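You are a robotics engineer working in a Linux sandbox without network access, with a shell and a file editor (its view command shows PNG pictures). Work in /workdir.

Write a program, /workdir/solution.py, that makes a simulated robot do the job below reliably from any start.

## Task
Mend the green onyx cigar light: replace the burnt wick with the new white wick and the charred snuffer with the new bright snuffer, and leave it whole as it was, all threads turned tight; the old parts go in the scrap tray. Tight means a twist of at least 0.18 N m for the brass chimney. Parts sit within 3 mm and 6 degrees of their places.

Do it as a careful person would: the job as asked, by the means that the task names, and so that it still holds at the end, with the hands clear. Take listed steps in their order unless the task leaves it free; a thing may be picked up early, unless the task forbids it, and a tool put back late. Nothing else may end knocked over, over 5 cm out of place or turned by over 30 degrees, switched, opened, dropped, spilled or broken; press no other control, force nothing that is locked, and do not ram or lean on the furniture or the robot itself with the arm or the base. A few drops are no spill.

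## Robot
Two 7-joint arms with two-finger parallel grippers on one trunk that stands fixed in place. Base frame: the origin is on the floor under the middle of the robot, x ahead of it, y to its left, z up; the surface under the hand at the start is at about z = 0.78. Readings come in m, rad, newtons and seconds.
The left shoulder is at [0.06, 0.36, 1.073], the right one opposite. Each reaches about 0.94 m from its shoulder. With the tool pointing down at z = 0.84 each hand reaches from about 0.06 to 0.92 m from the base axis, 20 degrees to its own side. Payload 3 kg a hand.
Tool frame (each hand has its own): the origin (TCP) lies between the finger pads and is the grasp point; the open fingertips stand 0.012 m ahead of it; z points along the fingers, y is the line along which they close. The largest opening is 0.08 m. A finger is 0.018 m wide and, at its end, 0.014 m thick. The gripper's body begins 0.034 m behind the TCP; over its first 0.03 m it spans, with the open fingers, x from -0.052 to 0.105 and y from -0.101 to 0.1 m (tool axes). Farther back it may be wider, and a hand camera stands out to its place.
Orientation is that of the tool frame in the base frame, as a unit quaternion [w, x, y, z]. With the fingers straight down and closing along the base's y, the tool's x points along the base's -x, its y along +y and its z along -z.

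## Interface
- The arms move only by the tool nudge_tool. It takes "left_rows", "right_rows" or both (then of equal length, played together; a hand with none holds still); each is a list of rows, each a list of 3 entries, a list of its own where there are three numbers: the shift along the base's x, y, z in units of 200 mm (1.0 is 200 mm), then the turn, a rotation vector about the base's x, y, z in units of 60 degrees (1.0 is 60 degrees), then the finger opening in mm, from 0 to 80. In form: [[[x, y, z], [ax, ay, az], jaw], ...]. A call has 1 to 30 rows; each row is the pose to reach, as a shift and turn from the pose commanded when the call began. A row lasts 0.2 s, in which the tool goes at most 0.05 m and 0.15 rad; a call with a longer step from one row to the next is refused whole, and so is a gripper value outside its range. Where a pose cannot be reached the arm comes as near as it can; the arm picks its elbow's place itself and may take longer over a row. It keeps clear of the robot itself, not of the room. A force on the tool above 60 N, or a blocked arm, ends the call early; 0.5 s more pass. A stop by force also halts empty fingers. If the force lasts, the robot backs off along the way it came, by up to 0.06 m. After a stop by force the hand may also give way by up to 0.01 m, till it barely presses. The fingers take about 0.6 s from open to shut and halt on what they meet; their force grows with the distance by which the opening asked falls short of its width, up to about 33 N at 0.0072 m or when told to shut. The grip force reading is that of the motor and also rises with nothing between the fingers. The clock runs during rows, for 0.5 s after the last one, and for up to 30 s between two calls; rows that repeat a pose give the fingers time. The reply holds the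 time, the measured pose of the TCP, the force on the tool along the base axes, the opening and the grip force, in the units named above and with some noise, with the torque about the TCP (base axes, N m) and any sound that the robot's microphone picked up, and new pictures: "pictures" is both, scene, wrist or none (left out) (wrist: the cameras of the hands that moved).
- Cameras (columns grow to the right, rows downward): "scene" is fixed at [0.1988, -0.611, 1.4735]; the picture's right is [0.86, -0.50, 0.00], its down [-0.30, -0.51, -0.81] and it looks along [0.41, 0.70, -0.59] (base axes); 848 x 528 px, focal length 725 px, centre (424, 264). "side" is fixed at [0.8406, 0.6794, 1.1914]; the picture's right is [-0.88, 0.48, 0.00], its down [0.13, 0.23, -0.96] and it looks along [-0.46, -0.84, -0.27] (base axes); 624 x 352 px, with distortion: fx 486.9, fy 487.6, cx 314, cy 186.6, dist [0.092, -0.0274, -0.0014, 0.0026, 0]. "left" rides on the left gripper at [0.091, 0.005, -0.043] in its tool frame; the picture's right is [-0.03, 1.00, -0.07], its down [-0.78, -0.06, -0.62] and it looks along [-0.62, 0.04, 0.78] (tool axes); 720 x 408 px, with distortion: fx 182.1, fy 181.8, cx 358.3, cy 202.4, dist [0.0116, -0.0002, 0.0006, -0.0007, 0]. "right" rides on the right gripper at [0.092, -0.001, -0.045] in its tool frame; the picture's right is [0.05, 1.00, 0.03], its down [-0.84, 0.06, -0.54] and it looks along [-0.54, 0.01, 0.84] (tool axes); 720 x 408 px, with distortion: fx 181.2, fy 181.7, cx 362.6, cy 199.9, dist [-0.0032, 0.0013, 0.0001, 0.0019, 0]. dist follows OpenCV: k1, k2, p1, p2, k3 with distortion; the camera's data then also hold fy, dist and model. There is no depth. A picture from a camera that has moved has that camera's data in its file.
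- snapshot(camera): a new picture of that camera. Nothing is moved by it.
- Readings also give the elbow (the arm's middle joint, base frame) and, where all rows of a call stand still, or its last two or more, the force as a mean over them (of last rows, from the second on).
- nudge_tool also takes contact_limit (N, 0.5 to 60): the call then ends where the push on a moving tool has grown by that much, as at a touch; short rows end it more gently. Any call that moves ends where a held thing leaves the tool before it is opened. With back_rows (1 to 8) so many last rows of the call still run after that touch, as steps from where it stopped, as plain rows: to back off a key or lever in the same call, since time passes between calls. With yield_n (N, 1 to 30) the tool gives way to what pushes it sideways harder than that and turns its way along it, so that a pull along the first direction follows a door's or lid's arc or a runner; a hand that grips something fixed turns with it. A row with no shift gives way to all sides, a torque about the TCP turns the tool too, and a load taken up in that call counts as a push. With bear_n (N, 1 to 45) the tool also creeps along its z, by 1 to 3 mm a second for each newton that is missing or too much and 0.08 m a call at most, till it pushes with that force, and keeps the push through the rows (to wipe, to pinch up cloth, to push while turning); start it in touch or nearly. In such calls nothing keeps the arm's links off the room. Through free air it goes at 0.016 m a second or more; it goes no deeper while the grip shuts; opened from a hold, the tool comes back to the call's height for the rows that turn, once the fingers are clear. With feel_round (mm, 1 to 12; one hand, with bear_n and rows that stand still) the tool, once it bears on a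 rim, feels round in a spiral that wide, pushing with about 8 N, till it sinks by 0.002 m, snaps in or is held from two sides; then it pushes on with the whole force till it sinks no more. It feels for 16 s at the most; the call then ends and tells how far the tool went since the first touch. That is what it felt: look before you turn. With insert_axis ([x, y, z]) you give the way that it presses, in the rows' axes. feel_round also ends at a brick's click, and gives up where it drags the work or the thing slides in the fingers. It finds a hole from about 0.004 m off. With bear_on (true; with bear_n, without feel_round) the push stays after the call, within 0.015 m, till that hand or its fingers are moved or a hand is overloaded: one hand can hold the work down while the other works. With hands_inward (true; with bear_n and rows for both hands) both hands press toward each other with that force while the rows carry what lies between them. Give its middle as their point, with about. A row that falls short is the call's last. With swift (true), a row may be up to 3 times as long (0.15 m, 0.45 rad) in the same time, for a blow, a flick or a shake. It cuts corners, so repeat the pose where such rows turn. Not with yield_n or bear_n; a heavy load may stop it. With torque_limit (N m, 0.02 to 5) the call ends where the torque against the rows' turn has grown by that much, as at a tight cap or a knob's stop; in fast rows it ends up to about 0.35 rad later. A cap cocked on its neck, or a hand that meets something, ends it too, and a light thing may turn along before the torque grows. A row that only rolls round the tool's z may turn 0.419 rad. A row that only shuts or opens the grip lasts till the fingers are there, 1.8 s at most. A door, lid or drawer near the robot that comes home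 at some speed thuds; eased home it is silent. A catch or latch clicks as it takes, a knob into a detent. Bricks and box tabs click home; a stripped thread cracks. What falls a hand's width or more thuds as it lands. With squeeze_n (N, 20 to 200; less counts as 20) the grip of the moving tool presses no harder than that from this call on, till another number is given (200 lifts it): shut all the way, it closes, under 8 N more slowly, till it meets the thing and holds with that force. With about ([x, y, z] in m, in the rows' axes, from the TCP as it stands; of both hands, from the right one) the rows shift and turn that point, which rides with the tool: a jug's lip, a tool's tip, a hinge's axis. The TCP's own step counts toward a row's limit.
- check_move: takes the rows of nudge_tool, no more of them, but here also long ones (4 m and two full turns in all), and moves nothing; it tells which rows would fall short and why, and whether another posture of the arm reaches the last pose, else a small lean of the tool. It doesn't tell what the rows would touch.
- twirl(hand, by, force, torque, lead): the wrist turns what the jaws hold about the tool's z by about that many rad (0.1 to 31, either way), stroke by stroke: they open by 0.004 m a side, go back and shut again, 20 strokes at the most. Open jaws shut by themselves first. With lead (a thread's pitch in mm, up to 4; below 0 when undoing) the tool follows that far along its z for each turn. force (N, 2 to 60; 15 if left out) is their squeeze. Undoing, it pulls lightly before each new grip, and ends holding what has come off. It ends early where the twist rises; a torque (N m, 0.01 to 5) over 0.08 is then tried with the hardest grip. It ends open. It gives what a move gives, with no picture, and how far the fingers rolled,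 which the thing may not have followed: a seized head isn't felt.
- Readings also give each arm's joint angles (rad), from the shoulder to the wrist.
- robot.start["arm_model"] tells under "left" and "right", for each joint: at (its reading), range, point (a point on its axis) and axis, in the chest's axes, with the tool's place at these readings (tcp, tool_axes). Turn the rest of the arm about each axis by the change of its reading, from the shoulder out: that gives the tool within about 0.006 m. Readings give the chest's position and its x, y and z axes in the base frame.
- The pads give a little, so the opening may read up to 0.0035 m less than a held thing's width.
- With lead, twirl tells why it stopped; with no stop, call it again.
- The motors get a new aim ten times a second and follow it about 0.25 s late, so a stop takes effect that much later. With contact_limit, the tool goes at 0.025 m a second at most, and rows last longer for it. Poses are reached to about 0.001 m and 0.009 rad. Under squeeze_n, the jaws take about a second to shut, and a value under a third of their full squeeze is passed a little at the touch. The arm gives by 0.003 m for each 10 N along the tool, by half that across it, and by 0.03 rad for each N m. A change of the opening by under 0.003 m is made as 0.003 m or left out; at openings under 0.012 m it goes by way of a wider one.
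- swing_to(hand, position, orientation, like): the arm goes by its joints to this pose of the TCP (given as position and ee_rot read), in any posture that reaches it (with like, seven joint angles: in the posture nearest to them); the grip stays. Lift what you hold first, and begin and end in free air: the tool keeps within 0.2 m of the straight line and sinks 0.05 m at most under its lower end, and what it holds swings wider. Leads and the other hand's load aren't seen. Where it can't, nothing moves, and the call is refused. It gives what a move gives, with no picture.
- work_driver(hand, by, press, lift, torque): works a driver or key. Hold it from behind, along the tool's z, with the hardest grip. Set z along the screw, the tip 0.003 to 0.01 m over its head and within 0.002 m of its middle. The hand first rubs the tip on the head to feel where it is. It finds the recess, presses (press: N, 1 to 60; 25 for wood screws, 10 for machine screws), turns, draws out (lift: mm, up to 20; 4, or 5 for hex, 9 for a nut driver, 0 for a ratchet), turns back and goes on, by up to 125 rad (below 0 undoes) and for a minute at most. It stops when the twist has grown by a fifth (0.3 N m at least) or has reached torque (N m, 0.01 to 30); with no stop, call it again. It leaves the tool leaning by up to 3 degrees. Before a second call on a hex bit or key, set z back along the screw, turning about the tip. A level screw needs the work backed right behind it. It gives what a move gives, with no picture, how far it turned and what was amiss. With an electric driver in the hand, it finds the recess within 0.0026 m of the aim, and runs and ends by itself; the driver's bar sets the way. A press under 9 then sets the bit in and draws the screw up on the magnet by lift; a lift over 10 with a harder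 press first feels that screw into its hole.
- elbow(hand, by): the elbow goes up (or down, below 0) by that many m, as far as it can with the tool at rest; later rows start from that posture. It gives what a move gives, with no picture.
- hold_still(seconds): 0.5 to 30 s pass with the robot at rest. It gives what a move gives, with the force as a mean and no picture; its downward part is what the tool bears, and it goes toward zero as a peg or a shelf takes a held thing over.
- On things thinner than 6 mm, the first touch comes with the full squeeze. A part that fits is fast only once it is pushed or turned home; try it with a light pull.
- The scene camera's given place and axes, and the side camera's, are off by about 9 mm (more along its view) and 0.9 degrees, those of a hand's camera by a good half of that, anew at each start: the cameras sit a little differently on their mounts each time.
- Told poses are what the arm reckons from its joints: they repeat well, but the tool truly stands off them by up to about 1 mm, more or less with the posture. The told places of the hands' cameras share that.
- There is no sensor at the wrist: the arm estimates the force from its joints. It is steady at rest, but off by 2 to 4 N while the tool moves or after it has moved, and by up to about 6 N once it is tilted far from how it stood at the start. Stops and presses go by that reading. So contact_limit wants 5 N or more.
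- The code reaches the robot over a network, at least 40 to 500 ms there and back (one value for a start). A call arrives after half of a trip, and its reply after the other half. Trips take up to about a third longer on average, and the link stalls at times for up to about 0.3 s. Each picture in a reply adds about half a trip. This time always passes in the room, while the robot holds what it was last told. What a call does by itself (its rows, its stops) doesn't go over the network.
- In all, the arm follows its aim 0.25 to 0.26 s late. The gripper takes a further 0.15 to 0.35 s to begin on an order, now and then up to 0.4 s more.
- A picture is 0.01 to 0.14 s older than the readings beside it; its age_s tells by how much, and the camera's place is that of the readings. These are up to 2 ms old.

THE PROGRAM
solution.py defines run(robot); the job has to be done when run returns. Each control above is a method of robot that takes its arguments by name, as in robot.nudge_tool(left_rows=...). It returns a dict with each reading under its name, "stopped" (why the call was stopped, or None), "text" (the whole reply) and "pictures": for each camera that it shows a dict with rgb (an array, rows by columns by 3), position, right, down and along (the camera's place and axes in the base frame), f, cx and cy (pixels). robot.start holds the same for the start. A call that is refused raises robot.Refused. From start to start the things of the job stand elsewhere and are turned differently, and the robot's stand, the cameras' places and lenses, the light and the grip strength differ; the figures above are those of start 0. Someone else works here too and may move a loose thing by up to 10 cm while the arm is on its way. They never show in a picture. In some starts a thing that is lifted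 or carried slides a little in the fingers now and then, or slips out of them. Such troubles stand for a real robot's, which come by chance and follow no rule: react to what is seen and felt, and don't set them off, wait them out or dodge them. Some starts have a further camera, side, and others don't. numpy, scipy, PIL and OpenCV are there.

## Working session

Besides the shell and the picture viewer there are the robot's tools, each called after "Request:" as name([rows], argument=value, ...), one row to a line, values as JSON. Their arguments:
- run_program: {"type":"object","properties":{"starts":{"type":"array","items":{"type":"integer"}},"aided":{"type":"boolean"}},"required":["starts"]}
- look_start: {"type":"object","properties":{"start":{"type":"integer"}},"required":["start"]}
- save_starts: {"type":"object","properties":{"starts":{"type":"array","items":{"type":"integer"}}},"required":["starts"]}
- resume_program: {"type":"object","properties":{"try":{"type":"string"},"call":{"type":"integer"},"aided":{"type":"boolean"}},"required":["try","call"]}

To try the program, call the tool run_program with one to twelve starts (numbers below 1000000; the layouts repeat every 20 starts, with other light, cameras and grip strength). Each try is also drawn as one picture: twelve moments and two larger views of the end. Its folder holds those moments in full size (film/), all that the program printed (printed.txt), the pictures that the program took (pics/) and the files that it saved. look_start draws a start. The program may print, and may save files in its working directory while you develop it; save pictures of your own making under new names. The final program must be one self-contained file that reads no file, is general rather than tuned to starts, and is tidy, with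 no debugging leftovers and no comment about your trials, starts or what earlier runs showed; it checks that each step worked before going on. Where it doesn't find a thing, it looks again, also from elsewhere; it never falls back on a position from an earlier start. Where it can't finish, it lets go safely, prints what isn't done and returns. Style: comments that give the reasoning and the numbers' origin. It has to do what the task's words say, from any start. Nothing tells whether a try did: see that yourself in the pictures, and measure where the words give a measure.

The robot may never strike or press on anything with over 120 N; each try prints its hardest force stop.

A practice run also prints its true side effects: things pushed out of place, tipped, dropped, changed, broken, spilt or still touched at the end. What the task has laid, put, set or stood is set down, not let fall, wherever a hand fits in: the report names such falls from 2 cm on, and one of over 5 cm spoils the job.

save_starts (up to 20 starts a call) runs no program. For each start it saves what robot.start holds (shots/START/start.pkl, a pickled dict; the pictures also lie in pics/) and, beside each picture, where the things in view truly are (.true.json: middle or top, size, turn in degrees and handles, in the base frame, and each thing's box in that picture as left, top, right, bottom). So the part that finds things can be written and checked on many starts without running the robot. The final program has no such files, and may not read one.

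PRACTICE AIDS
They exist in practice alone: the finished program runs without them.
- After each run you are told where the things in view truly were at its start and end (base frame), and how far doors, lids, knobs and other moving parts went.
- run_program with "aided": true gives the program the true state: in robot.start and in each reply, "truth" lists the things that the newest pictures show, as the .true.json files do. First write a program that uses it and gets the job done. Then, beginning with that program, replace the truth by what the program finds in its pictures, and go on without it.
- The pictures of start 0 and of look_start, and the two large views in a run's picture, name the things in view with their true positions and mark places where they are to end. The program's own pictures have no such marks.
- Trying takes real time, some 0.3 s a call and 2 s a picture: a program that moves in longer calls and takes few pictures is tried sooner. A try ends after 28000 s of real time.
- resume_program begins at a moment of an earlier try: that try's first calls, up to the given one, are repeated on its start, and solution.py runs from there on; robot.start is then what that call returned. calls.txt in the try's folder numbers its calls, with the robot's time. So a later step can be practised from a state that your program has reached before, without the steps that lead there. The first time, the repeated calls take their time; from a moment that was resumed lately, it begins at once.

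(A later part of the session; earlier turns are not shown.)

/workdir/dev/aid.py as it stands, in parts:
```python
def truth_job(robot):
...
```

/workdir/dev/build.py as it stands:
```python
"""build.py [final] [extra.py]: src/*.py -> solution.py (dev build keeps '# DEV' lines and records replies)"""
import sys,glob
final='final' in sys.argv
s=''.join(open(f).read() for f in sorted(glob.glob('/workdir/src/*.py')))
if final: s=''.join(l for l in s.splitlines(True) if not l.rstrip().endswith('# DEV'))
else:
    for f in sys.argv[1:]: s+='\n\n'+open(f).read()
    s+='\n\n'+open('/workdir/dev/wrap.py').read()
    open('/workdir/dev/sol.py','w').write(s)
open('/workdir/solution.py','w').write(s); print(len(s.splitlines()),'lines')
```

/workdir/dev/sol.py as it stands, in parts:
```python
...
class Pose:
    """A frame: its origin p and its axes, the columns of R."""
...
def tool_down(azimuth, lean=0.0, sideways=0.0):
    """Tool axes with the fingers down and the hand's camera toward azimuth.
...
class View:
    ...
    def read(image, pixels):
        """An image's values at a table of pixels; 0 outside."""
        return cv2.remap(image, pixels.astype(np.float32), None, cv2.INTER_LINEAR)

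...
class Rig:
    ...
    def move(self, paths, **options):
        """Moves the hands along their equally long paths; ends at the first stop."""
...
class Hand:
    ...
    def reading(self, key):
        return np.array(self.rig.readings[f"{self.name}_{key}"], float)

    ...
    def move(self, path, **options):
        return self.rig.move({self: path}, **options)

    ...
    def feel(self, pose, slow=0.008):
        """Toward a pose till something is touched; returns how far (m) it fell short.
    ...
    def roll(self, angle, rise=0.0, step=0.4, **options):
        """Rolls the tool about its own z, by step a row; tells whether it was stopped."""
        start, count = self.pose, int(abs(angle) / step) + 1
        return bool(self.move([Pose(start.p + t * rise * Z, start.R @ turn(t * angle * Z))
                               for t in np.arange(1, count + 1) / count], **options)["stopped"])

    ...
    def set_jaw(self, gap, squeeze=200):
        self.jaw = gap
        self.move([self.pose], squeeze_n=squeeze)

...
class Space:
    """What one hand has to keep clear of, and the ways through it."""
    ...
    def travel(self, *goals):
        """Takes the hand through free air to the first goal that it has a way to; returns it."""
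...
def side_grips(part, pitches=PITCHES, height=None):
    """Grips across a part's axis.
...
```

Request:
run_program(starts=[60,61,62,63,64,65,66,67,68,69])

```text
start 60: the program ran to its end; ended at 589 s after 284 calls; force stops 0; side effects: none; picture: runs/040_start60/film.png
truly, at the start (base frame, m): white wick middle [0.594, -0.194, 0.8], turned 13.0 degrees; brass chimney middle [0.549, -0.019, 0.876], turned -91.0 degrees; bright snuffer middle [0.598, -0.135, 0.809], turned -81.0 degrees; charred snuffer middle [0.549, -0.019, 0.907], turned -91.0 degrees; scrap top [0.427, -0.009, 0.796], turned -168.0 degrees; cotton swab middle [0.678, -0.368, 0.867], turned 131.0 degrees; cotton swab middle [0.663, -0.404, 0.867], turned 131.0 degrees; cotton swab middle [0.716, -0.358, 0.867], turned 131.0 degrees; onyx cigar light body middle [0.549, -0.019, 0.835], turned -91.0 degrees; green job board middle [0.498, -0.018, 0.804], turned -91.0 degrees; small screwdriver middle [0.736, -0.329, 0.851], turned -29.0 degrees; scrap tray middle [0.427, -0.009, 0.801], turned -168.0 degrees; toothbrush middle [0.728, -0.251, 0.789], turned -26.0 degrees; wooden tool block middle [0.697, -0.363, 0.802], turned -49.0 degrees; yellow polishing cloth middle [0.75, 0.075, 0.781], its own corners [[0.657, 0.181, 0.781], [0.643, -0.013, 0.781], [0.837, -0.028, 0.781], [0.851, 0.166, 0.781]], 100% lying open
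truly, at the end (base frame, m): white wick middle [0.548, -0.019, 0.858], turned 47.0 degrees; brass chimney middle [0.548, -0.019, 0.876], turned 45.0 degrees; bright snuffer middle [0.548, -0.019, 0.907], turned -82.0 degrees; burnt wick middle [0.426, 0.015, 0.803], turned 18.0 degrees; charred snuffer middle [0.434, -0.034, 0.813], turned -78.0 degrees; scrap top [0.427, -0.008, 0.796], turned -168.0 degrees; cotton swab middle [0.663, -0.404, 0.867], turned 131.0 degrees; cotton swab middle [0.678, -0.368, 0.867], turned 131.0 degrees; cotton swab middle [0.716, -0.358, 0.867], turned 131.0 degrees
truly, parts that move: swab tin lid turns from 0 (shut) to 102 (open) degrees: -0 at the start, -0 to -0 on the way, -0 at the end

start 61: the program ran to its end; ended at 664 s after 303 calls; force stops 0; side effects: none; picture: runs/040_start61/film.png
truly, at the start (base frame, m): white wick middle [0.503, -0.042, 0.717], turned -135.0 degrees; brass chimney middle [0.626, 0.079, 0.785], turned -93.0 degrees; bright snuffer middle [0.523, -0.005, 0.725], turned 129.0 degrees; charred snuffer middle [0.626, 0.079, 0.813], turned -93.0 degrees; scrap top [0.614, 0.209, 0.713], turned 179.0 degrees; cotton swab middle [0.742, -0.203, 0.774], turned 122.0 degrees; cotton swab middle [0.725, -0.232, 0.774], turned 122.0 degrees; cotton swab middle [0.775, -0.2, 0.774], turned 122.0 degrees; scrap tray middle [0.614, 0.209, 0.718], turned 179.0 degrees; small screwdriver middle [0.796, -0.178, 0.76], turned -38.0 degrees; wooden tool block middle [0.759, -0.202, 0.718], turned -58.0 degrees; onyx cigar light body middle [0.626, 0.079, 0.748], turned -93.0 degrees; green job board middle [0.581, 0.081, 0.72], turned -93.0 degrees; toothbrush middle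 [0.81, -0.058, 0.707], turned -29.0 degrees; yellow polishing cloth middle [0.787, 0.207, 0.7], its own corners [[0.691, 0.29, 0.7], [0.703, 0.116, 0.7], [0.878, 0.127, 0.7], [0.866, 0.301, 0.7]], 100% lying open
truly, at the end (base frame, m): white wick middle [0.625, 0.079, 0.769], turned 53.0 degrees; brass chimney middle [0.625, 0.079, 0.784], turned -110.0 degrees; bright snuffer middle [0.625, 0.079, 0.813], turned -22.0 degrees; burnt wick middle [0.617, 0.23, 0.72], turned 76.0 degrees; charred snuffer middle [0.61, 0.187, 0.73], turned -104.0 degrees; scrap top [0.614, 0.21, 0.713], turned 179.0 degrees
truly, parts that move: swab tin lid turns from 0 (shut) to 102 (open) degrees: -0 at the start, -0 to -0 on the way, -0 at the end
Trouble with the charred snuffer: the part left the fingers.

start 62: the program ran to its end; ended at 541 s after 277 calls; force stops 0; side effects: none; picture: runs/040_start62/film.png
truly, at the start (base frame, m): white wick middle [0.702, -0.105, 0.769], turned -94.0 degrees; brass chimney middle [0.621, -0.13, 0.833], turned -97.0 degrees; bright snuffer middle [0.565, -0.272, 0.769], turned 86.0 degrees; charred snuffer middle [0.621, -0.13, 0.864], turned -97.0 degrees; scrap top [0.598, 0.001, 0.755], turned 121.0 degrees; cotton swab middle [0.64, -0.424, 0.822], turned 71.0 degrees; scrap tray middle [0.598, 0.001, 0.76], turned 121.0 degrees; cotton swab middle [0.676, -0.419, 0.822], turned 71.0 degrees; cotton swab middle [0.702, -0.445, 0.822], turned 71.0 degrees; onyx cigar light body middle [0.621, -0.13, 0.794], turned -97.0 degrees; green job board middle [0.573, -0.124, 0.763], turned -97.0 degrees; small screwdriver middle [0.735, -0.449, 0.807], turned -89.0 degrees; wooden tool block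 middle [0.689, -0.432, 0.76], turned -109.0 degrees; yellow polishing cloth middle [0.809, -0.042, 0.741], its own corners [[0.723, 0.058, 0.741], [0.709, -0.124, 0.741], [0.891, -0.138, 0.741], [0.905, 0.043, 0.741]], 100% lying open
truly, at the end (base frame, m): white wick middle [0.621, -0.131, 0.816], turned -28.0 degrees; brass chimney middle [0.621, -0.13, 0.833], turned 123.0 degrees; bright snuffer middle [0.621, -0.13, 0.864], turned 77.0 degrees; burnt wick middle [0.615, 0.017, 0.762], turned 171.0 degrees; charred snuffer middle [0.576, -0.012, 0.773], turned -89.0 degrees; scrap top [0.598, 0.0, 0.755], turned 122.0 degrees; cotton swab middle [0.64, -0.424, 0.822], turned 71.0 degrees; cotton swab middle [0.676, -0.419, 0.822], turned 71.0 degrees
truly, parts that move: swab tin lid turns from 0 (shut) to 102 (open) degrees: -0 at the start, -0 to -0 on the way, -0 at the end

start 63: the program ran to its end; ended at 643 s after 299 calls; force stops 0; side effects: none; picture: runs/040_start63/film.png
truly, at the start (base frame, m): white wick middle [0.588, -0.283, 0.734], turned 106.0 degrees; brass chimney middle [0.648, -0.051, 0.813], turned -94.0 degrees; bright snuffer middle [0.634, -0.16, 0.753], turned -2.0 degrees; charred snuffer middle [0.648, -0.051, 0.842], turned -94.0 degrees; scrap top [0.611, 0.07, 0.741], turned -172.0 degrees; cotton swab middle [0.699, -0.351, 0.805], turned 78.0 degrees; cotton swab middle [0.732, -0.342, 0.805], turned 78.0 degrees; green job board middle [0.603, -0.048, 0.748], turned -94.0 degrees; onyx cigar light body middle [0.648, -0.051, 0.777], turned -94.0 degrees; scrap tray middle [0.611, 0.07, 0.746], turned -172.0 degrees; cotton swab middle [0.76, -0.364, 0.805], turned 78.0 degrees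; wooden tool block middle [0.746, -0.353, 0.746], turned -102.0 degrees; small screwdriver middle [0.792, -0.363, 0.79], turned -82.0 degrees; toothbrush middle [0.821, -0.217, 0.735], turned -27.0 degrees
truly, at the end (base frame, m): white wick middle [0.648, -0.051, 0.797], turned 29.0 degrees; brass chimney middle [0.648, -0.051, 0.813], turned 109.0 degrees; bright snuffer middle [0.648, -0.051, 0.842], turned -18.0 degrees; burnt wick middle [0.617, 0.047, 0.747], turned 113.0 degrees; charred snuffer middle [0.609, 0.092, 0.757], turned -97.0 degrees; scrap top [0.611, 0.07, 0.741], turned -172.0 degrees
truly, parts that move: swab tin lid turns from 0 (shut) to 102 (open) degrees: -0 at the start, -0 to -0 on the way, -0 at the end
Trouble with the bright snuffer: the part left the fingers.

start 64: the program ran to its end; ended at 590 s after 279 calls; force stops 0; side effects: none; picture: runs/040_start64/film.png
truly, at the start (base frame, m): white wick middle [0.571, -0.129, 0.805], turned 105.0 degrees; brass chimney middle [0.666, 0.049, 0.882], turned -80.0 degrees; bright snuffer middle [0.746, 0.078, 0.803], turned -172.0 degrees; charred snuffer middle [0.666, 0.049, 0.914], turned -80.0 degrees; scrap top [0.628, 0.184, 0.801], turned 93.0 degrees; cotton swab middle [0.831, -0.31, 0.863], turned 147.0 degrees; cotton swab middle [0.828, -0.345, 0.863], turned 147.0 degrees; cotton swab middle [0.861, -0.293, 0.863], turned 147.0 degrees; small screwdriver middle [0.871, -0.262, 0.848], turned -12.0 degrees; scrap tray middle [0.628, 0.184, 0.806], turned 93.0 degrees; wooden tool block middle [0.846, -0.302, 0.804], turned -32.0 degrees; green job board middle [0.615, 0.04, 0.809], turned -80.0 degrees; onyx cigar light body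 middle [0.666, 0.049, 0.841], turned -80.0 degrees; toothbrush middle [0.847, -0.112, 0.794], turned -41.0 degrees
truly, at the end (base frame, m): white wick middle [0.666, 0.049, 0.864], turned 176.0 degrees; brass chimney middle [0.666, 0.049, 0.882], turned 125.0 degrees; bright snuffer middle [0.666, 0.049, 0.914], turned -163.0 degrees; burnt wick middle [0.651, 0.189, 0.808], turned -91.0 degrees; charred snuffer middle [0.602, 0.183, 0.819], turned -72.0 degrees; scrap top [0.628, 0.184, 0.801], turned 93.0 degrees
truly, parts that move: swab tin lid turns from 0 (shut) to 102 (open) degrees: -0 at the start, -0 to -0 on the way, -0 at the end

start 65: the program ran to its end; ended at 695 s after 286 calls; force stops 0; side effects: none; picture: runs/040_start65/film.png
truly, at the start (base frame, m): white wick middle [0.6, -0.07, 0.739], turned 17.0 degrees; brass chimney middle [0.665, -0.041, 0.809], turned -85.0 degrees; bright snuffer middle [0.651, -0.21, 0.748], turned 111.0 degrees; charred snuffer middle [0.665, -0.041, 0.838], turned -85.0 degrees; scrap top [0.614, 0.08, 0.736], turned 60.0 degrees; scrap tray middle [0.614, 0.08, 0.74], turned 60.0 degrees; onyx cigar light body middle [0.665, -0.041, 0.772], turned -85.0 degrees; green job board middle [0.619, -0.045, 0.743], turned -85.0 degrees; cotton swab middle [0.722, -0.35, 0.791], turned 141.0 degrees; cotton swab middle [0.715, -0.38, 0.791], turned 141.0 degrees; cotton swab middle [0.75, -0.337, 0.791], turned 141.0 degrees; small screwdriver middle [0.762, -0.311, 0.778], turned -19.0 degrees; yellow polishing cloth middle [0.836, 0.075, 0.722], its own corners [[0.745, 0.166, 0.722], [0.744, -0.01, 0.722], [0.921, -0.013, 0.722], [0.922, 0.163, 0.722]], 100% lying open
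truly, at the end (base frame, m): white wick middle [0.665, -0.041, 0.793], turned 47.0 degrees; brass chimney middle [0.665, -0.041, 0.809], turned -140.0 degrees; bright snuffer middle [0.665, -0.041, 0.838], turned 132.0 degrees; burnt wick middle [0.636, 0.068, 0.742], turned 164.0 degrees; charred snuffer middle [0.596, 0.087, 0.752], turned 0.0 degrees; scrap top [0.615, 0.08, 0.736], turned 60.0 degrees
truly, parts that move: swab tin lid turns from 0 (shut) to 102 (open) degrees: -0 at the start, -0 to -0 on the way, -0 at the end

start 66: the program ran to its end; ended at 563 s after 270 calls; force stops 0; side effects: none; picture: runs/040_start66/film.png
truly, at the start (base frame, m): white wick middle [0.425, -0.199, 0.761], turned 78.0 degrees; brass chimney middle [0.524, -0.072, 0.834], turned -97.0 degrees; bright snuffer middle [0.535, -0.207, 0.77], turned -39.0 degrees; charred snuffer middle [0.524, -0.072, 0.865], turned -97.0 degrees; scrap top [0.507, 0.055, 0.757], turned 66.0 degrees; cotton swab middle [0.54, -0.418, 0.826], turned 112.0 degrees; cotton swab middle [0.515, -0.446, 0.826], turned 112.0 degrees; cotton swab middle [0.577, -0.421, 0.826], turned 112.0 degrees; small screwdriver middle [0.605, -0.401, 0.81], turned -48.0 degrees; onyx cigar light body middle [0.524, -0.072, 0.795], turned -97.0 degrees; green job board middle [0.476, -0.066, 0.765], turned -97.0 degrees; wooden tool block middle [0.559, -0.42, 0.763], turned -68.0 degrees; toothbrush middle [0.655, -0.333, 0.75], turned -5.0 degrees; scrap tray middle [0.507, 0.055, 0.762], turned 66.0 degrees; yellow polishing cloth middle [0.699, 0.004, 0.742], its own corners [[0.615, 0.107, 0.743], [0.595, -0.074, 0.742], [0.777, -0.096, 0.743], [0.797, 0.086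, 0.742]], 100% lying open; felt polishing block middle [0.743, -0.157, 0.753], turned -135.0 degrees
truly, at the end (base frame, m): white wick middle [0.524, -0.072, 0.817], turned 160.0 degrees; brass chimney middle [0.524, -0.072, 0.834], turned -169.0 degrees; bright snuffer middle [0.524, -0.072, 0.864], turned -46.0 degrees; burnt wick middle [0.489, 0.065, 0.764], turned 152.0 degrees; charred snuffer middle [0.53, 0.045, 0.774], turned -84.0 degrees; scrap top [0.507, 0.055, 0.757], turned 66.0 degrees; cotton swab middle [0.515, -0.446, 0.826], turned 112.0 degrees; cotton swab middle [0.54, -0.418, 0.826], turned 112.0 degrees; cotton swab middle [0.577, -0.421, 0.826], turned 112.0 degrees; small screwdriver middle [0.605, -0.401, 0.81], turned -48.0 degrees; wooden tool block middle [0.559, -0.42, 0.763], turned -68.0 degrees
truly, parts that move: swab tin lid turns from 0 (shut) to 102 (open) degrees: -0 at the start, -0 to -0 on the way, -0 at the end

start 67: the program ran to its end; ended at 536 s after 264 calls; force stops 0; side effects: none; picture: runs/040_start67/film.png
truly, at the start (base frame, m): white wick middle [0.567, -0.102, 0.719], turned -72.0 degrees; brass chimney middle [0.5, -0.056, 0.775], turned -88.0 degrees; bright snuffer middle [0.544, -0.222, 0.718], turned -119.0 degrees; charred snuffer middle [0.5, -0.056, 0.802], turned -88.0 degrees; scrap top [0.474, 0.062, 0.707], turned 79.0 degrees; cotton swab middle [0.616, -0.359, 0.767], turned 129.0 degrees; cotton swab middle [0.602, -0.389, 0.767], turned 129.0 degrees; cotton swab middle [0.648, -0.352, 0.767], turned 129.0 degrees; small screwdriver middle [0.667, -0.328, 0.754], turned -31.0 degrees; scrap tray middle [0.474, 0.062, 0.711], turned 79.0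 degrees; wooden tool block middle [0.632, -0.355, 0.712], turned -51.0 degrees; onyx cigar light body middle [0.5, -0.056, 0.74], turned -88.0 degrees; yellow polishing cloth middle [0.678, 0.063, 0.694], its own corners [[0.587, 0.149, 0.694], [0.591, -0.024, 0.694], [0.764, -0.02, 0.694], [0.76, 0.152, 0.694]], 100% lying open; toothbrush middle [0.681, -0.219, 0.701], turned 5.0 degrees; green job board middle [0.458, -0.058, 0.714], turned -88.0 degrees; glass spirit pot middle [0.765, -0.312, 0.708], turned -131.0 degrees
truly, at the end (base frame, m): white wick middle [0.501, -0.056, 0.76], turned 15.0 degrees; brass chimney middle [0.5, -0.056, 0.775], turned 110.0 degrees; bright snuffer middle [0.5, -0.056, 0.802], turned -43.0 degrees; burnt wick middle [0.452, 0.068, 0.713], turned -171.0 degrees; charred snuffer middle [0.496, 0.058, 0.722], turned -84.0 degrees; scrap top [0.475, 0.062, 0.707], turned 79.0 degrees; cotton swab middle [0.602, -0.389, 0.767], turned 129.0 degrees; cotton swab middle [0.616, -0.359, 0.767], turned 129.0 degrees
truly, parts that move: swab tin lid turns from 0 (shut) to 102 (open) degrees: -0 at the start, -0 to -0 on the way, -0 at the end

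start 68: the program ran to its end; ended at 654 s after 287 calls; force stops 0; side effects: none; picture: runs/040_start68/film.png
truly, at the start (base frame, m): white wick middle [0.501, -0.083, 0.716], turned -11.0 degrees; brass chimney middle [0.634, 0.039, 0.785], turned -89.0 degrees; bright snuffer middle [0.707, 0.059, 0.714], turned -169.0 degrees; charred snuffer middle [0.634, 0.039, 0.814], turned -89.0 degrees; scrap top [0.626, 0.159, 0.713], turned 10.0 degrees; cotton swab middle [0.724, -0.244, 0.774], turned 83.0 degrees; cotton swab middle [0.756, -0.233, 0.774], turned 83.0 degrees; scrap tray middle [0.626, 0.159, 0.717], turned 10.0 degrees; onyx cigar light body middle [0.634, 0.039, 0.749], turned -89.0 degrees; green job board middle [0.589, 0.038, 0.72], turned -89.0 degrees; cotton swab middle [0.784, -0.252, 0.774], turned 83.0 degrees; small screwdriver middle [0.815, -0.248, 0.76], turned -77.0 degrees; wooden tool block middle [0.77, -0.243, 0.717], turned -97.0 degrees; yellow polishing cloth middle [0.803, 0.152, 0.699], its own corners [[0.707, 0.236, 0.699], [0.717, 0.061, 0.699], [0.893, 0.07, 0.699], [0.883, 0.245, 0.699]], 100% lying open
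truly, at the end (base frame, m): white wick middle [0.634, 0.039, 0.769], turned 34.0 degrees; steel wick collar middle [0.634, 0.039, 0.782], turned -21.0 degrees; brass chimney middle [0.634, 0.039, 0.785], turned 81.0 degrees; bright snuffer middle [0.634, 0.039, 0.814], turned 43.0 degrees; burnt wick middle [0.631, 0.14, 0.719], turned 108.0 degrees; charred snuffer middle [0.622, 0.182, 0.729], turned -96.0 degrees; scrap top [0.626, 0.16, 0.713], turned 10.0 degrees
truly, parts that move: swab tin lid turns from 0 (shut) to 102 (open) degrees: -0 at the start, -0 to -0 on the way, -0 at the end

start 69: the program ran to its end; ended at 898 s after 353 calls; force stops 0; side effects: none; picture: runs/040_start69/film.png
truly, at the start (base frame, m): white wick middle [0.708, -0.179, 0.71], turned 140.0 degrees; brass chimney middle [0.627, -0.086, 0.786], turned -91.0 degrees; bright snuffer middle [0.56, -0.107, 0.729], turned 111.0 degrees; charred snuffer middle [0.627, -0.086, 0.814], turned -91.0 degrees; scrap top [0.594, 0.029, 0.717], turned 75.0 degrees; cotton swab middle [0.698, -0.429, 0.78], turned 100.0 degrees; green job board middle [0.583, -0.085, 0.724], turned -91.0 degrees; scrap tray middle [0.594, 0.029, 0.721], turned 75.0 degrees; onyx cigar light body middle [0.627, -0.086, 0.751], turned -91.0 degrees; cotton swab middle [0.726, -0.409, 0.78], turned 100.0 degrees; cotton swab middle [0.759, -0.419, 0.78], turned 100.0 degrees; wooden tool block middle [0.742, -0.414, 0.722], turned -80.0 degrees; small screwdriver middle [0.787, -0.406, 0.765], turned -60.0 degrees; toothbrush middle [0.783, -0.311, 0.711], turned -29.0 degrees
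truly, at the end (base frame, m): white wick middle [0.627, -0.085, 0.771], turned 132.0 degrees; brass chimney middle [0.627, -0.085, 0.786], turned 96.0 degrees; bright snuffer middle [0.627, -0.085, 0.814], turned -20.0 degrees; burnt wick middle [0.618, 0.027, 0.723], turned 170.0 degrees; charred snuffer middle [0.573, 0.036, 0.732], turned -30.0 degrees; scrap top [0.595, 0.03, 0.717], turned 75.0 degrees
truly, parts that move: swab tin lid turns from 0 (shut) to 102 (open) degrees: -0 at the start, -0 to -0 on the way, -0 at the end
Trouble with the chimney: the part left the fingers.
Trouble with the collar: the collar did not go in.
```

```bash
cd /workdir; cp solution.py dev/final_v1.py; ls runs/040_start69 runs/040_start69/film; python3 - <<'E'
import cv2,numpy as np
ims=[]
for s in range(60,70):
    im=cv2.imread(f'/workdir/runs/040_start{s}/film.png'); im=im[600:1000,0:640]; im=cv2.resize(im,(512,320),interpolation=cv2.INTER_AREA); cv2.putText(im,str(s),(5,25),0,.8,(0,0,255),2); ims.append(im)
ims+=[ims[0]*0]*2
cv2.imwrite('/workdir/v/a.jpg',np.vstack([np.hstack(ims[i:i+3]) for i in range(0,12,3)]))
E
```

```text
runs/040_start69:
calls.txt
film
film.png
pics
printed.txt
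solution.py

runs/040_start69/film:
00_0s.png
01_34s.png
02_97s.png
03_126s.png
04_162s.png
05_207s.png
06_289s.png
07_364s.png
08_462s.png
09_582s.png
10_801s.png
11_898s.png
```

View /workdir/v/a.jpg

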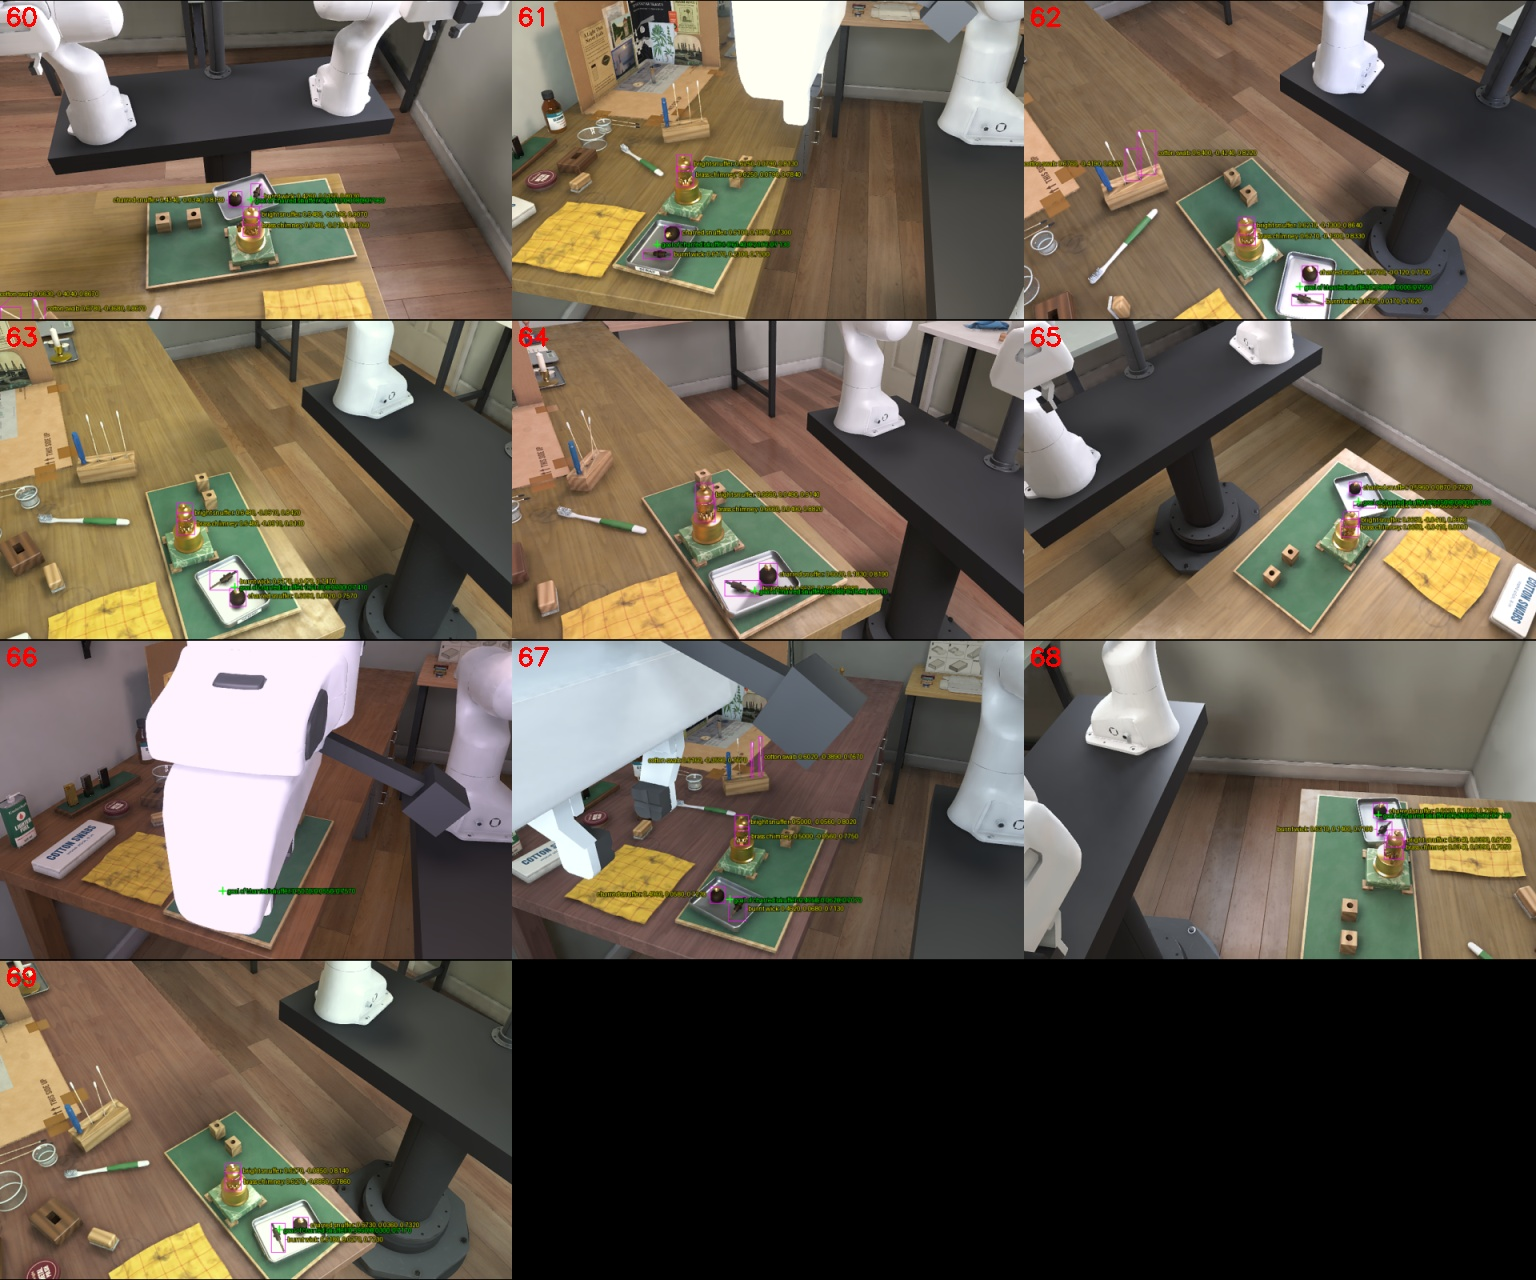

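```bash
cd /workdir; cat dev/aid.py; tail -3 runs/040_start69/calls.txt | cut -c1-300; grep -c . runs/040_start6*/calls.txt; grep -l crack runs/0*/log.txt runs/0*/calls.txt; dev/lg 039_start49 0 | grep -B6 "\] tight"; grep -n "torque" runs/040_start69/calls.txt | cut -c1-250
```

```text
def truth_job(robot):
    T={}
    for cam in ('left','right','scene'):
        s=robot.snapshot(camera=cam); robot.start.setdefault('pictures',{})
        if not robot.start['pictures']: robot.start['pictures']={}
        robot.start['pictures'][cam]=s['pictures'][cam]; T.update({t['name']:t for t in s['truth']})
    job=Job(robot); b=job.bench; o=T['onyx cigar light body']; g=T['green job board']; s=max(g['size'])/403
    b.set_lighter(Pose([*o['centre'][:2],o['foot_top_z'][0]],turn((o['yaw']+90)*DEG*Z)),s); b.board.pose=Pose([*g['centre'][:2],o['foot_top_z'][0]],b.lighter.pose.R); b.board.scale=s
    for h in job.rig.hands:
        if h.reading('gripper_force')>10: h.jaw=0
    return job
def tz(robot,*names,cam='right'):
    T={t['name']:t for t in robot.snapshot(camera=cam).get('truth') or [] if 'centre' in t}
    return ' '.join(f"{n[:5]}{np.array(T[n]['centre'])/MM}/{T[n].get('tilt')}/{T[n].get('yaw')}" for n in T if any(k in n for k in names))
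351 890.6 s snapshot
352 892.6 s snapshot
353 897.9 s nudge_tool
runs/040_start60/calls.txt:284
runs/040_start61/calls.txt:303
runs/040_start62/calls.txt:277
runs/040_start63/calls.txt:299
runs/040_start64/calls.txt:279
runs/040_start65/calls.txt:286
runs/040_start66/calls.txt:270
runs/040_start67/calls.txt:264
runs/040_start68/calls.txt:287
runs/040_start69/calls.txt:353
[315] stroke [2.4 -1. -0.1] -0.05
[320] stroke [2.6 1.9 1.4] 0.40
[325] stroke [-0.5 -0.2 1.2] 0.25
[330] -> nudge_tool stopped in row 4 (right hand): the torque grew by the amount asked; the commanded pose is now the measured one 
[331] -> nudge_tool stopped in row 3 (right hand): the torque grew by the amount asked; the commanded pose is now the measured one 
[332] -> nudge_tool stopped in row 3 (right hand): the torque grew by the amount asked; the commanded pose is now the measured one 
[332] tight 0.30 37.0
```

```bash
cd /workdir; cat > dev/x_tight.py <<'E'
def run(robot):
    job=truth_job(robot); b=job.bench; h=job.rig.right; c=b.chimney; g=side_grips(c,(0,))[0]
    b.stack[-1]=b.new_snuffer; b.new_snuffer.pose=b.old_snuffer.pose; b.old_snuffer.pose=None
    pose=Pose((c.pose*g.pose).p,tool_down(np.pi)); h.jaw=g.opening+.01
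    Space(b,h).travel(pose+.06*Z)
    def T(): return {t['name']:t for t in robot.snapshot(camera='right')['truth']}
    t=T()
    h.feel(pose); t.update(T()); h.set_jaw(0)
    o=t['onyx cigar light body']; s=b.lighter.scale
    def rel(n): x=t.get(n); return x and f"{(np.array(x['centre'])-[*o['centre'][:2],o['foot_top_z'][0]])/s} tilt {x['tilt']}"
    print(' | '.join(f'{n[-7:]} {rel(n)}' for n in('white wick','steel wick collar','brass chimney','bright snuffer')))
    base=[]
    for k in range(4): h.move([h.pose+(-1)**k*.0003*Z]); base.append(h.reading('wrist_torque')[2])
    out=[]; y=[]
    for k in range(24):
        h.roll(-0.02 if k<16 else -0.1); out.append(h.reading('wrist_torque')[2])
        if k%4==3: u=T(); y.append((u.get('brass chimney',{}).get('yaw'),u.get('onyx cigar light body',{}).get('yaw')))
    h.roll(-1.0); free=[]
    for k in range(6): h.roll(-0.02); free.append(h.reading('wrist_torque')[2])
    print('base',np.mean(base).round(2),'free',np.mean(free).round(2),'undo',np.array(out)); print(t['brass chimney']['yaw'],o['yaw'],y)
E
python3 dev/build.py dev/aid.py dev/x_tight.py
```

```text
2229 lines
```

Request:
resume_program(try="runs/040_start69", call=353, aided=true)

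```text
start 69: the program ran to its end; ended at 900 s after 3 calls; force stops 0; side effects: none; picture: runs/041_start69/film.png
truly, at the start (base frame, m): white wick middle [0.708, -0.179, 0.71], turned 140.0 degrees; brass chimney middle [0.627, -0.086, 0.786], turned -91.0 degrees; bright snuffer middle [0.56, -0.107, 0.729], turned 111.0 degrees; charred snuffer middle [0.627, -0.086, 0.814], turned -91.0 degrees; scrap top [0.594, 0.029, 0.717], turned 75.0 degrees; cotton swab middle [0.698, -0.429, 0.78], turned 100.0 degrees; green job board middle [0.583, -0.085, 0.724], turned -91.0 degrees; scrap tray middle [0.594, 0.029, 0.721], turned 75.0 degrees; onyx cigar light body middle [0.627, -0.086, 0.751], turned -91.0 degrees; cotton swab middle [0.726, -0.409, 0.78], turned 100.0 degrees; cotton swab middle [0.759, -0.419, 0.78], turned 100.0 degrees; wooden tool block middle [0.742, -0.414, 0.722], turned -80.0 degrees; small screwdriver middle [0.787, -0.406, 0.765], turned -60.0 degrees; toothbrush middle [0.783, -0.311, 0.711], turned -29.0 degrees
truly, at the end (base frame, m): white wick middle [0.627, -0.085, 0.771], turned 132.0 degrees; brass chimney middle [0.627, -0.085, 0.786], turned 96.0 degrees; bright snuffer middle [0.627, -0.085, 0.814], turned -20.0 degrees; burnt wick middle [0.618, 0.027, 0.723], turned 170.0 degrees; charred snuffer middle [0.573, 0.036, 0.732], turned -30.0 degrees; scrap top [0.595, 0.03, 0.717], turned 75.0 degrees
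truly, parts that move: swab tin lid turns from 0 (shut) to 102 (open) degrees: -0 at the start, -0 to -0 on the way, -0 at the end
CRASH _job(robot); b=job.bench; h=job.rig.right; c=b.chimney; g=side_grips(c,(0,))[0]
  File "solution.py", line 2153, in truth_job
    job=Job(robot); b=job.bench; o=T['onyx cigar light body']; g=T['green job board']; s=max(g['size'])/403
                                   ~^^^^^^^^^^^^^^^^^^^^^^^^^
KeyError: 'onyx cigar light body'
```

```bash
cd /workdir; python3 - <<'E'
f='dev/x_tight.py'; s=open(f).read()
s=s.replace("    job=truth_job(robot);","    r=robot.nudge_tool(right_rows=[[[1.3*k/12,1.7*k/12,-.3*k/12],[0,0,0],80] for k in range(1,13)]); robot.start.update({k:v for k,v in r.items() if k!='pictures'})\n    job=truth_job(robot);")
open(f,'w').write(s)
E
python3 dev/build.py dev/aid.py dev/x_tight.py
```

```text
2230 lines
```

Request:
resume_program(try="runs/040_start69", call=353, aided=true)

```text
start 69: the program ran to its end; ended at 962 s after 50 calls; force stops 0; side effects: dl chimney is still touched; dl snuffer is still touched; dl chimney was turned back after it was tightened; picture: runs/042_start69/film.png
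truly, at the start (base frame, m): white wick middle [0.708, -0.179, 0.71], turned 140.0 degrees; brass chimney middle [0.627, -0.086, 0.786], turned -91.0 degrees; bright snuffer middle [0.56, -0.107, 0.729], turned 111.0 degrees; charred snuffer middle [0.627, -0.086, 0.814], turned -91.0 degrees; scrap top [0.594, 0.029, 0.717], turned 75.0 degrees; cotton swab middle [0.698, -0.429, 0.78], turned 100.0 degrees; green job board middle [0.583, -0.085, 0.724], turned -91.0 degrees; scrap tray middle [0.594, 0.029, 0.721], turned 75.0 degrees; onyx cigar light body middle [0.627, -0.086, 0.751], turned -91.0 degrees; cotton swab middle [0.726, -0.409, 0.78], turned 100.0 degrees; cotton swab middle [0.759, -0.419, 0.78], turned 100.0 degrees; wooden tool block middle [0.742, -0.414, 0.722], turned -80.0 degrees; small screwdriver middle [0.787, -0.406, 0.765], turned -60.0 degrees; toothbrush middle [0.783, -0.311, 0.711], turned -29.0 degrees
truly, at the end (base frame, m): brass chimney middle [0.627, -0.085, 0.787], turned -135.0 degrees; bright snuffer middle [0.627, -0.085, 0.814], turned 109.0 degrees; burnt wick middle [0.618, 0.027, 0.723], turned 170.0 degrees; charred snuffer middle [0.573, 0.036, 0.732], turned -30.0 degrees; scrap top [0.595, 0.03, 0.717], turned 75.0 degrees; onyx cigar light body middle [0.627, -0.085, 0.751], turned -91.0 degrees; green job board middle [0.583, -0.085, 0.724], turned -91.0 degrees; scrap tray middle [0.595, 0.03, 0.721], turned 75.0 degrees; yellow polishing cloth middle [0.805, -0.018, 0.704], its own corners [[0.724, 0.08, 0.704], [0.706, -0.093, 0.704], [0.88, -0.112, 0.704], [0.898, 0.061, 0.704]], 100% lying open; felt polishing block middle [0.859, -0.172, 0.716], turned -58.0 degrees; toothbrush middle [0.783,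 -0.311, 0.711], turned -29.0 degrees; cotton swab middle [0.726, -0.409, 0.78], turned 100.0 degrees; filling cradle middle [0.91, -0.259, 0.715], turned -75.0 degrees; cotton swab middle [0.698, -0.429, 0.78], turned 100.0 degrees; wooden tool block middle [0.742, -0.414, 0.722], turned -80.0 degrees; small screwdriver middle [0.787, -0.406, 0.765], turned -60.0 degrees
truly, parts that move: swab tin lid turns from 0 (shut) to 102 (open) degrees: -0 at the start, -0 to -0 on the way, -0 at the end
te wick None |  collar None | chimney [ 0.    0.   79.94] tilt 0 | snuffer [  0.     0.   110.61] tilt 0
base 0.17 free 0.16 undo [0.08 0.11 0.15 0.15 0.17 0.17 0.2  0.1  0.2  0.2  0.22 0.23 0.2  0.23 0.25 0.23 0.28 0.2  0.14 0.11 0.18 0.2  0.32 0.19]
96.0 -91.0 [(101.0, -90.0), (105.0, -90.0), (109.0, -90.0), (114.0, -90.0), (137.0, -91.0), (160.0, -91.0)]
```

Request:
resume_program(try="runs/040_start64", call=279, aided=true)

```text
start 64: the program ran to its end; ended at 629 s after 50 calls; force stops 0; side effects: dl chimney is still touched; dl snuffer is still touched; dl chimney was turned back after it was tightened; picture: runs/043_start64/film.png
truly, at the start (base frame, m): white wick middle [0.571, -0.129, 0.805], turned 105.0 degrees; brass chimney middle [0.666, 0.049, 0.882], turned -80.0 degrees; bright snuffer middle [0.746, 0.078, 0.803], turned -172.0 degrees; charred snuffer middle [0.666, 0.049, 0.914], turned -80.0 degrees; scrap top [0.628, 0.184, 0.801], turned 93.0 degrees; cotton swab middle [0.831, -0.31, 0.863], turned 147.0 degrees; cotton swab middle [0.828, -0.345, 0.863], turned 147.0 degrees; cotton swab middle [0.861, -0.293, 0.863], turned 147.0 degrees; small screwdriver middle [0.871, -0.262, 0.848], turned -12.0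 degrees; scrap tray middle [0.628, 0.184, 0.806], turned 93.0 degrees; wooden tool block middle [0.846, -0.302, 0.804], turned -32.0 degrees; green job board middle [0.615, 0.04, 0.809], turned -80.0 degrees; onyx cigar light body middle [0.666, 0.049, 0.841], turned -80.0 degrees; toothbrush middle [0.847, -0.112, 0.794], turned -41.0 degrees
truly, at the end (base frame, m): white wick middle [0.666, 0.049, 0.864], turned 179.0 degrees; brass chimney middle [0.666, 0.049, 0.883], turned -106.0 degrees; bright snuffer middle [0.666, 0.049, 0.915], turned -34.0 degrees; burnt wick middle [0.651, 0.189, 0.808], turned -91.0 degrees; charred snuffer middle [0.602, 0.183, 0.819], turned -72.0 degrees; scrap top [0.628, 0.184, 0.801], turned 93.0 degrees; onyx cigar light body middle [0.666, 0.049, 0.841], turned -80.0 degrees; green job board middle [0.615, 0.04, 0.809], turned -80.0 degrees; scrap tray middle [0.628, 0.184, 0.806], turned 93.0 degrees; yellow polishing cloth middle [0.828, 0.196, 0.786], its own corners [[0.717, 0.282, 0.786], [0.74, 0.09, 0.786], [0.933, 0.112, 0.786], [0.91, 0.304, 0.786]], 100% lying open; toothbrush middle [0.847, -0.112, 0.794], turned -41.0 degrees; felt polishing block middle [0.95, 0.07, 0.798], turned -87.0 degrees; small screwdriver middle [0.871, -0.262, 0.848], turned -12.0 degrees; filling cradle middle [1.019, -0.035, 0.798], turned -83.0 degrees; cotton swab middle [0.831, -0.31, 0.863], turned 147.0 degrees; cotton swab middle [0.861, -0.293, 0.863], turned 147.0 degrees
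truly, parts that move: swab tin lid turns from 0 (shut) to 102 (open) degrees: -0 at the start, -0 to -0 on the way, -0 at the end
te wick [ 0.    0.   62.94] tilt 0 |  collar None | chimney [ 0.    0.   79.85] tilt 0 | snuffer [  0.     0.   109.91] tilt 0
base 0.02 free 0.03 undo [-0.05 -0.12 -0.11 -0.02  0.04  0.06 -0.05  0.01 -0.03  0.07  0.14  0.08  0.13  0.05  0.    0.02  0.15  0.1  -0.01  0.09  0.17  0.09  0.08  0.01]
125.0 -81.0 [(130.0, -80.0), (134.0, -80.0), (139.0, -80.0), (144.0, -80.0), (167.0, -80.0), (-170.0, -80.0)]
```

```bash
cd /workdir; python3 - <<'E'
f='dev/x_tight.py'; s=open(f).read()
a=s.index("    for k in range(24):"); b=s.index("    h.roll(-1.0)")
s=s[:a]+'''    for k in range(40):
        h.roll(-0.002); out.append(h.reading('wrist_torque')[2])
        if k%8==7: u=T(); y.append((u.get('brass chimney',{}).get('yaw'),u.get('onyx cigar light body',{}).get('yaw')))
'''+s[b:]
open(f,'w').write(s)
E
python3 dev/build.py dev/aid.py dev/x_tight.py
```

```text
2230 lines
```

Request:
resume_program(try="runs/040_start64", call=279, aided=true)

```text
start 64: the program ran to its end; ended at 641 s after 65 calls; force stops 0; side effects: dl chimney is still touched; dl snuffer is still touched; dl chimney was turned back after it was tightened; picture: runs/044_start64/film.png
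truly, at the start (base frame, m): white wick middle [0.571, -0.129, 0.805], turned 105.0 degrees; brass chimney middle [0.666, 0.049, 0.882], turned -80.0 degrees; bright snuffer middle [0.746, 0.078, 0.803], turned -172.0 degrees; charred snuffer middle [0.666, 0.049, 0.914], turned -80.0 degrees; scrap top [0.628, 0.184, 0.801], turned 93.0 degrees; cotton swab middle [0.831, -0.31, 0.863], turned 147.0 degrees; cotton swab middle [0.828, -0.345, 0.863], turned 147.0 degrees; cotton swab middle [0.861, -0.293, 0.863], turned 147.0 degrees; small screwdriver middle [0.871, -0.262, 0.848], turned -12.0 degrees; scrap tray middle [0.628, 0.184, 0.806], turned 93.0 degrees; wooden tool block middle [0.846, -0.302, 0.804], turned -32.0 degrees; green job board middle [0.615, 0.04, 0.809], turned -80.0 degrees; onyx cigar light body middle [0.666, 0.049, 0.841], turned -80.0 degrees; toothbrush middle [0.847, -0.112, 0.794], turned -41.0 degrees
truly, at the end (base frame, m): steel wick collar middle [0.666, 0.048, 0.879], turned -111.0 degrees; brass chimney middle [0.666, 0.049, 0.883], turned -166.0 degrees; bright snuffer middle [0.666, 0.049, 0.915], turned -94.0 degrees; burnt wick middle [0.651, 0.189, 0.808], turned -91.0 degrees; charred snuffer middle [0.602, 0.183, 0.819], turned -72.0 degrees; scrap top [0.628, 0.184, 0.801], turned 93.0 degrees; onyx cigar light body middle [0.666, 0.049, 0.841], turned -80.0 degrees; green job board middle [0.615, 0.04, 0.809], turned -80.0 degrees; scrap tray middle [0.628, 0.184, 0.806], turned 93.0 degrees; yellow polishing cloth middle [0.828, 0.196, 0.786], its own corners [[0.717, 0.282, 0.786], [0.74, 0.09, 0.786], [0.933, 0.112, 0.786], [0.91, 0.304, 0.786]], 100% lying open; toothbrush middle [0.847, -0.112, 0.794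], turned -41.0 degrees; felt polishing block middle [0.95, 0.07, 0.798], turned -87.0 degrees; small screwdriver middle [0.871, -0.262, 0.848], turned -12.0 degrees; filling cradle middle [1.019, -0.035, 0.798], turned -83.0 degrees; cotton swab middle [0.831, -0.31, 0.863], turned 147.0 degrees; cotton swab middle [0.861, -0.293, 0.863], turned 147.0 degrees
te wick None |  collar [ 0.   -0.94 76.09] tilt 0 | chimney [ 0.    0.   79.85] tilt 0 | snuffer [  0.     0.   109.91] tilt 0
base 0.11 free 0.06 undo [ 0.13  0.03  0.06  0.09  0.11  0.01  0.08  0.09  0.1   0.02  0.09  0.13  0.13 -0.02  0.1   0.14  0.15  0.14  0.09  0.11  0.12  0.11  0.05  0.09  0.1   0.1   0.01  0.1   0.1   0.11 -0.03  0.07  0.09
  0.1   0.1   0.03  0.08  0.1   0.12  0.02]
125.0 -81.0 [(126.0, -81.0), (127.0, -80.0), (128.0, -80.0), (129.0, -80.0), (130.0, -80.0)]
```

Request:
resume_program(try="runs/040_start64", call=21, aided=true)

```text
start 64: the program ran to its end; ended at 124 s after 68 calls; force stops 0; side effects: dl chimney is still touched; dl charred is still touched; dl chimney was turned back after it was tightened; picture: runs/045_start64/film.png
truly, at the start (base frame, m): white wick middle [0.571, -0.129, 0.805], turned 105.0 degrees; brass chimney middle [0.666, 0.049, 0.882], turned -80.0 degrees; bright snuffer middle [0.746, 0.078, 0.803], turned -172.0 degrees; charred snuffer middle [0.666, 0.049, 0.914], turned -80.0 degrees; scrap top [0.628, 0.184, 0.801], turned 93.0 degrees; cotton swab middle [0.831, -0.31, 0.863], turned 147.0 degrees; cotton swab middle [0.828, -0.345, 0.863], turned 147.0 degrees; cotton swab middle [0.861, -0.293, 0.863], turned 147.0 degrees; small screwdriver middle [0.871, -0.262, 0.848], turned -12.0 degrees; scrap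 tray middle [0.628, 0.184, 0.806], turned 93.0 degrees; wooden tool block middle [0.846, -0.302, 0.804], turned -32.0 degrees; green job board middle [0.615, 0.04, 0.809], turned -80.0 degrees; onyx cigar light body middle [0.666, 0.049, 0.841], turned -80.0 degrees; toothbrush middle [0.847, -0.112, 0.794], turned -41.0 degrees
truly, at the end (base frame, m): white wick middle [0.571, -0.129, 0.805], turned 105.0 degrees; steel wick collar middle [0.666, 0.049, 0.879], turned -68.0 degrees; brass chimney middle [0.666, 0.049, 0.883], turned -11.0 degrees; bright snuffer middle [0.746, 0.078, 0.803], turned -172.0 degrees; charred snuffer middle [0.666, 0.049, 0.915], turned -11.0 degrees; scrap top [0.628, 0.184, 0.801], turned 93.0 degrees; onyx cigar light body middle [0.666, 0.049, 0.841], turned -80.0 degrees; green job board middle [0.615, 0.04, 0.809], turned -80.0 degrees; scrap tray middle [0.628, 0.184, 0.806], turned 93.0 degrees; yellow polishing cloth middle [0.828, 0.196, 0.786], its own corners [[0.717, 0.282, 0.786], [0.74, 0.09, 0.786], [0.933, 0.112, 0.786], [0.91, 0.304, 0.786]], 100% lying open; toothbrush middle [0.847, -0.112, 0.794], turned -41.0 degrees; felt polishing block middle [0.95, 0.07, 0.798], turned -87.0 degrees; small screwdriver middle [0.871, -0.262, 0.848], turned -12.0 degrees; filling cradle middle [1.019, -0.035, 0.798], turned -83.0 degrees; cotton swab middle [0.831, -0.31, 0.863], turned 147.0 degrees; cotton swab middle [0.861, -0.293, 0.863], turned 147.0 degrees
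truly, parts that move: swab tin lid turns from 0 (shut) to 102 (open) degrees: -0 at the start, -0 to -0 on the way, -0 at the end
te wick [ -89.24 -167.21    7.52] tilt 90 |  collar None | chimney [ 0.    0.   79.85] tilt 0 | snuffer [75.15 27.24  5.64] tilt 0
base 0.23 free 0.13 undo [0.23 0.23 0.15 0.15 0.14 0.16 0.17 0.17 0.16 0.18 0.18 0.16 0.17 0.18 0.16 0.15 0.18 0.19 0.21 0.21 0.19 0.24 0.2  0.22 0.24 0.23 0.23 0.21 0.22 0.21 0.21 0.21 0.2  0.22 0.22 0.22 0.23 0.24 0.24
 0.25]
-80.0 -80.0 [(-80.0, -80.0), (-79.0, -80.0), (-78.0, -80.0), (-77.0, -80.0), (-76.0, -80.0)]
```

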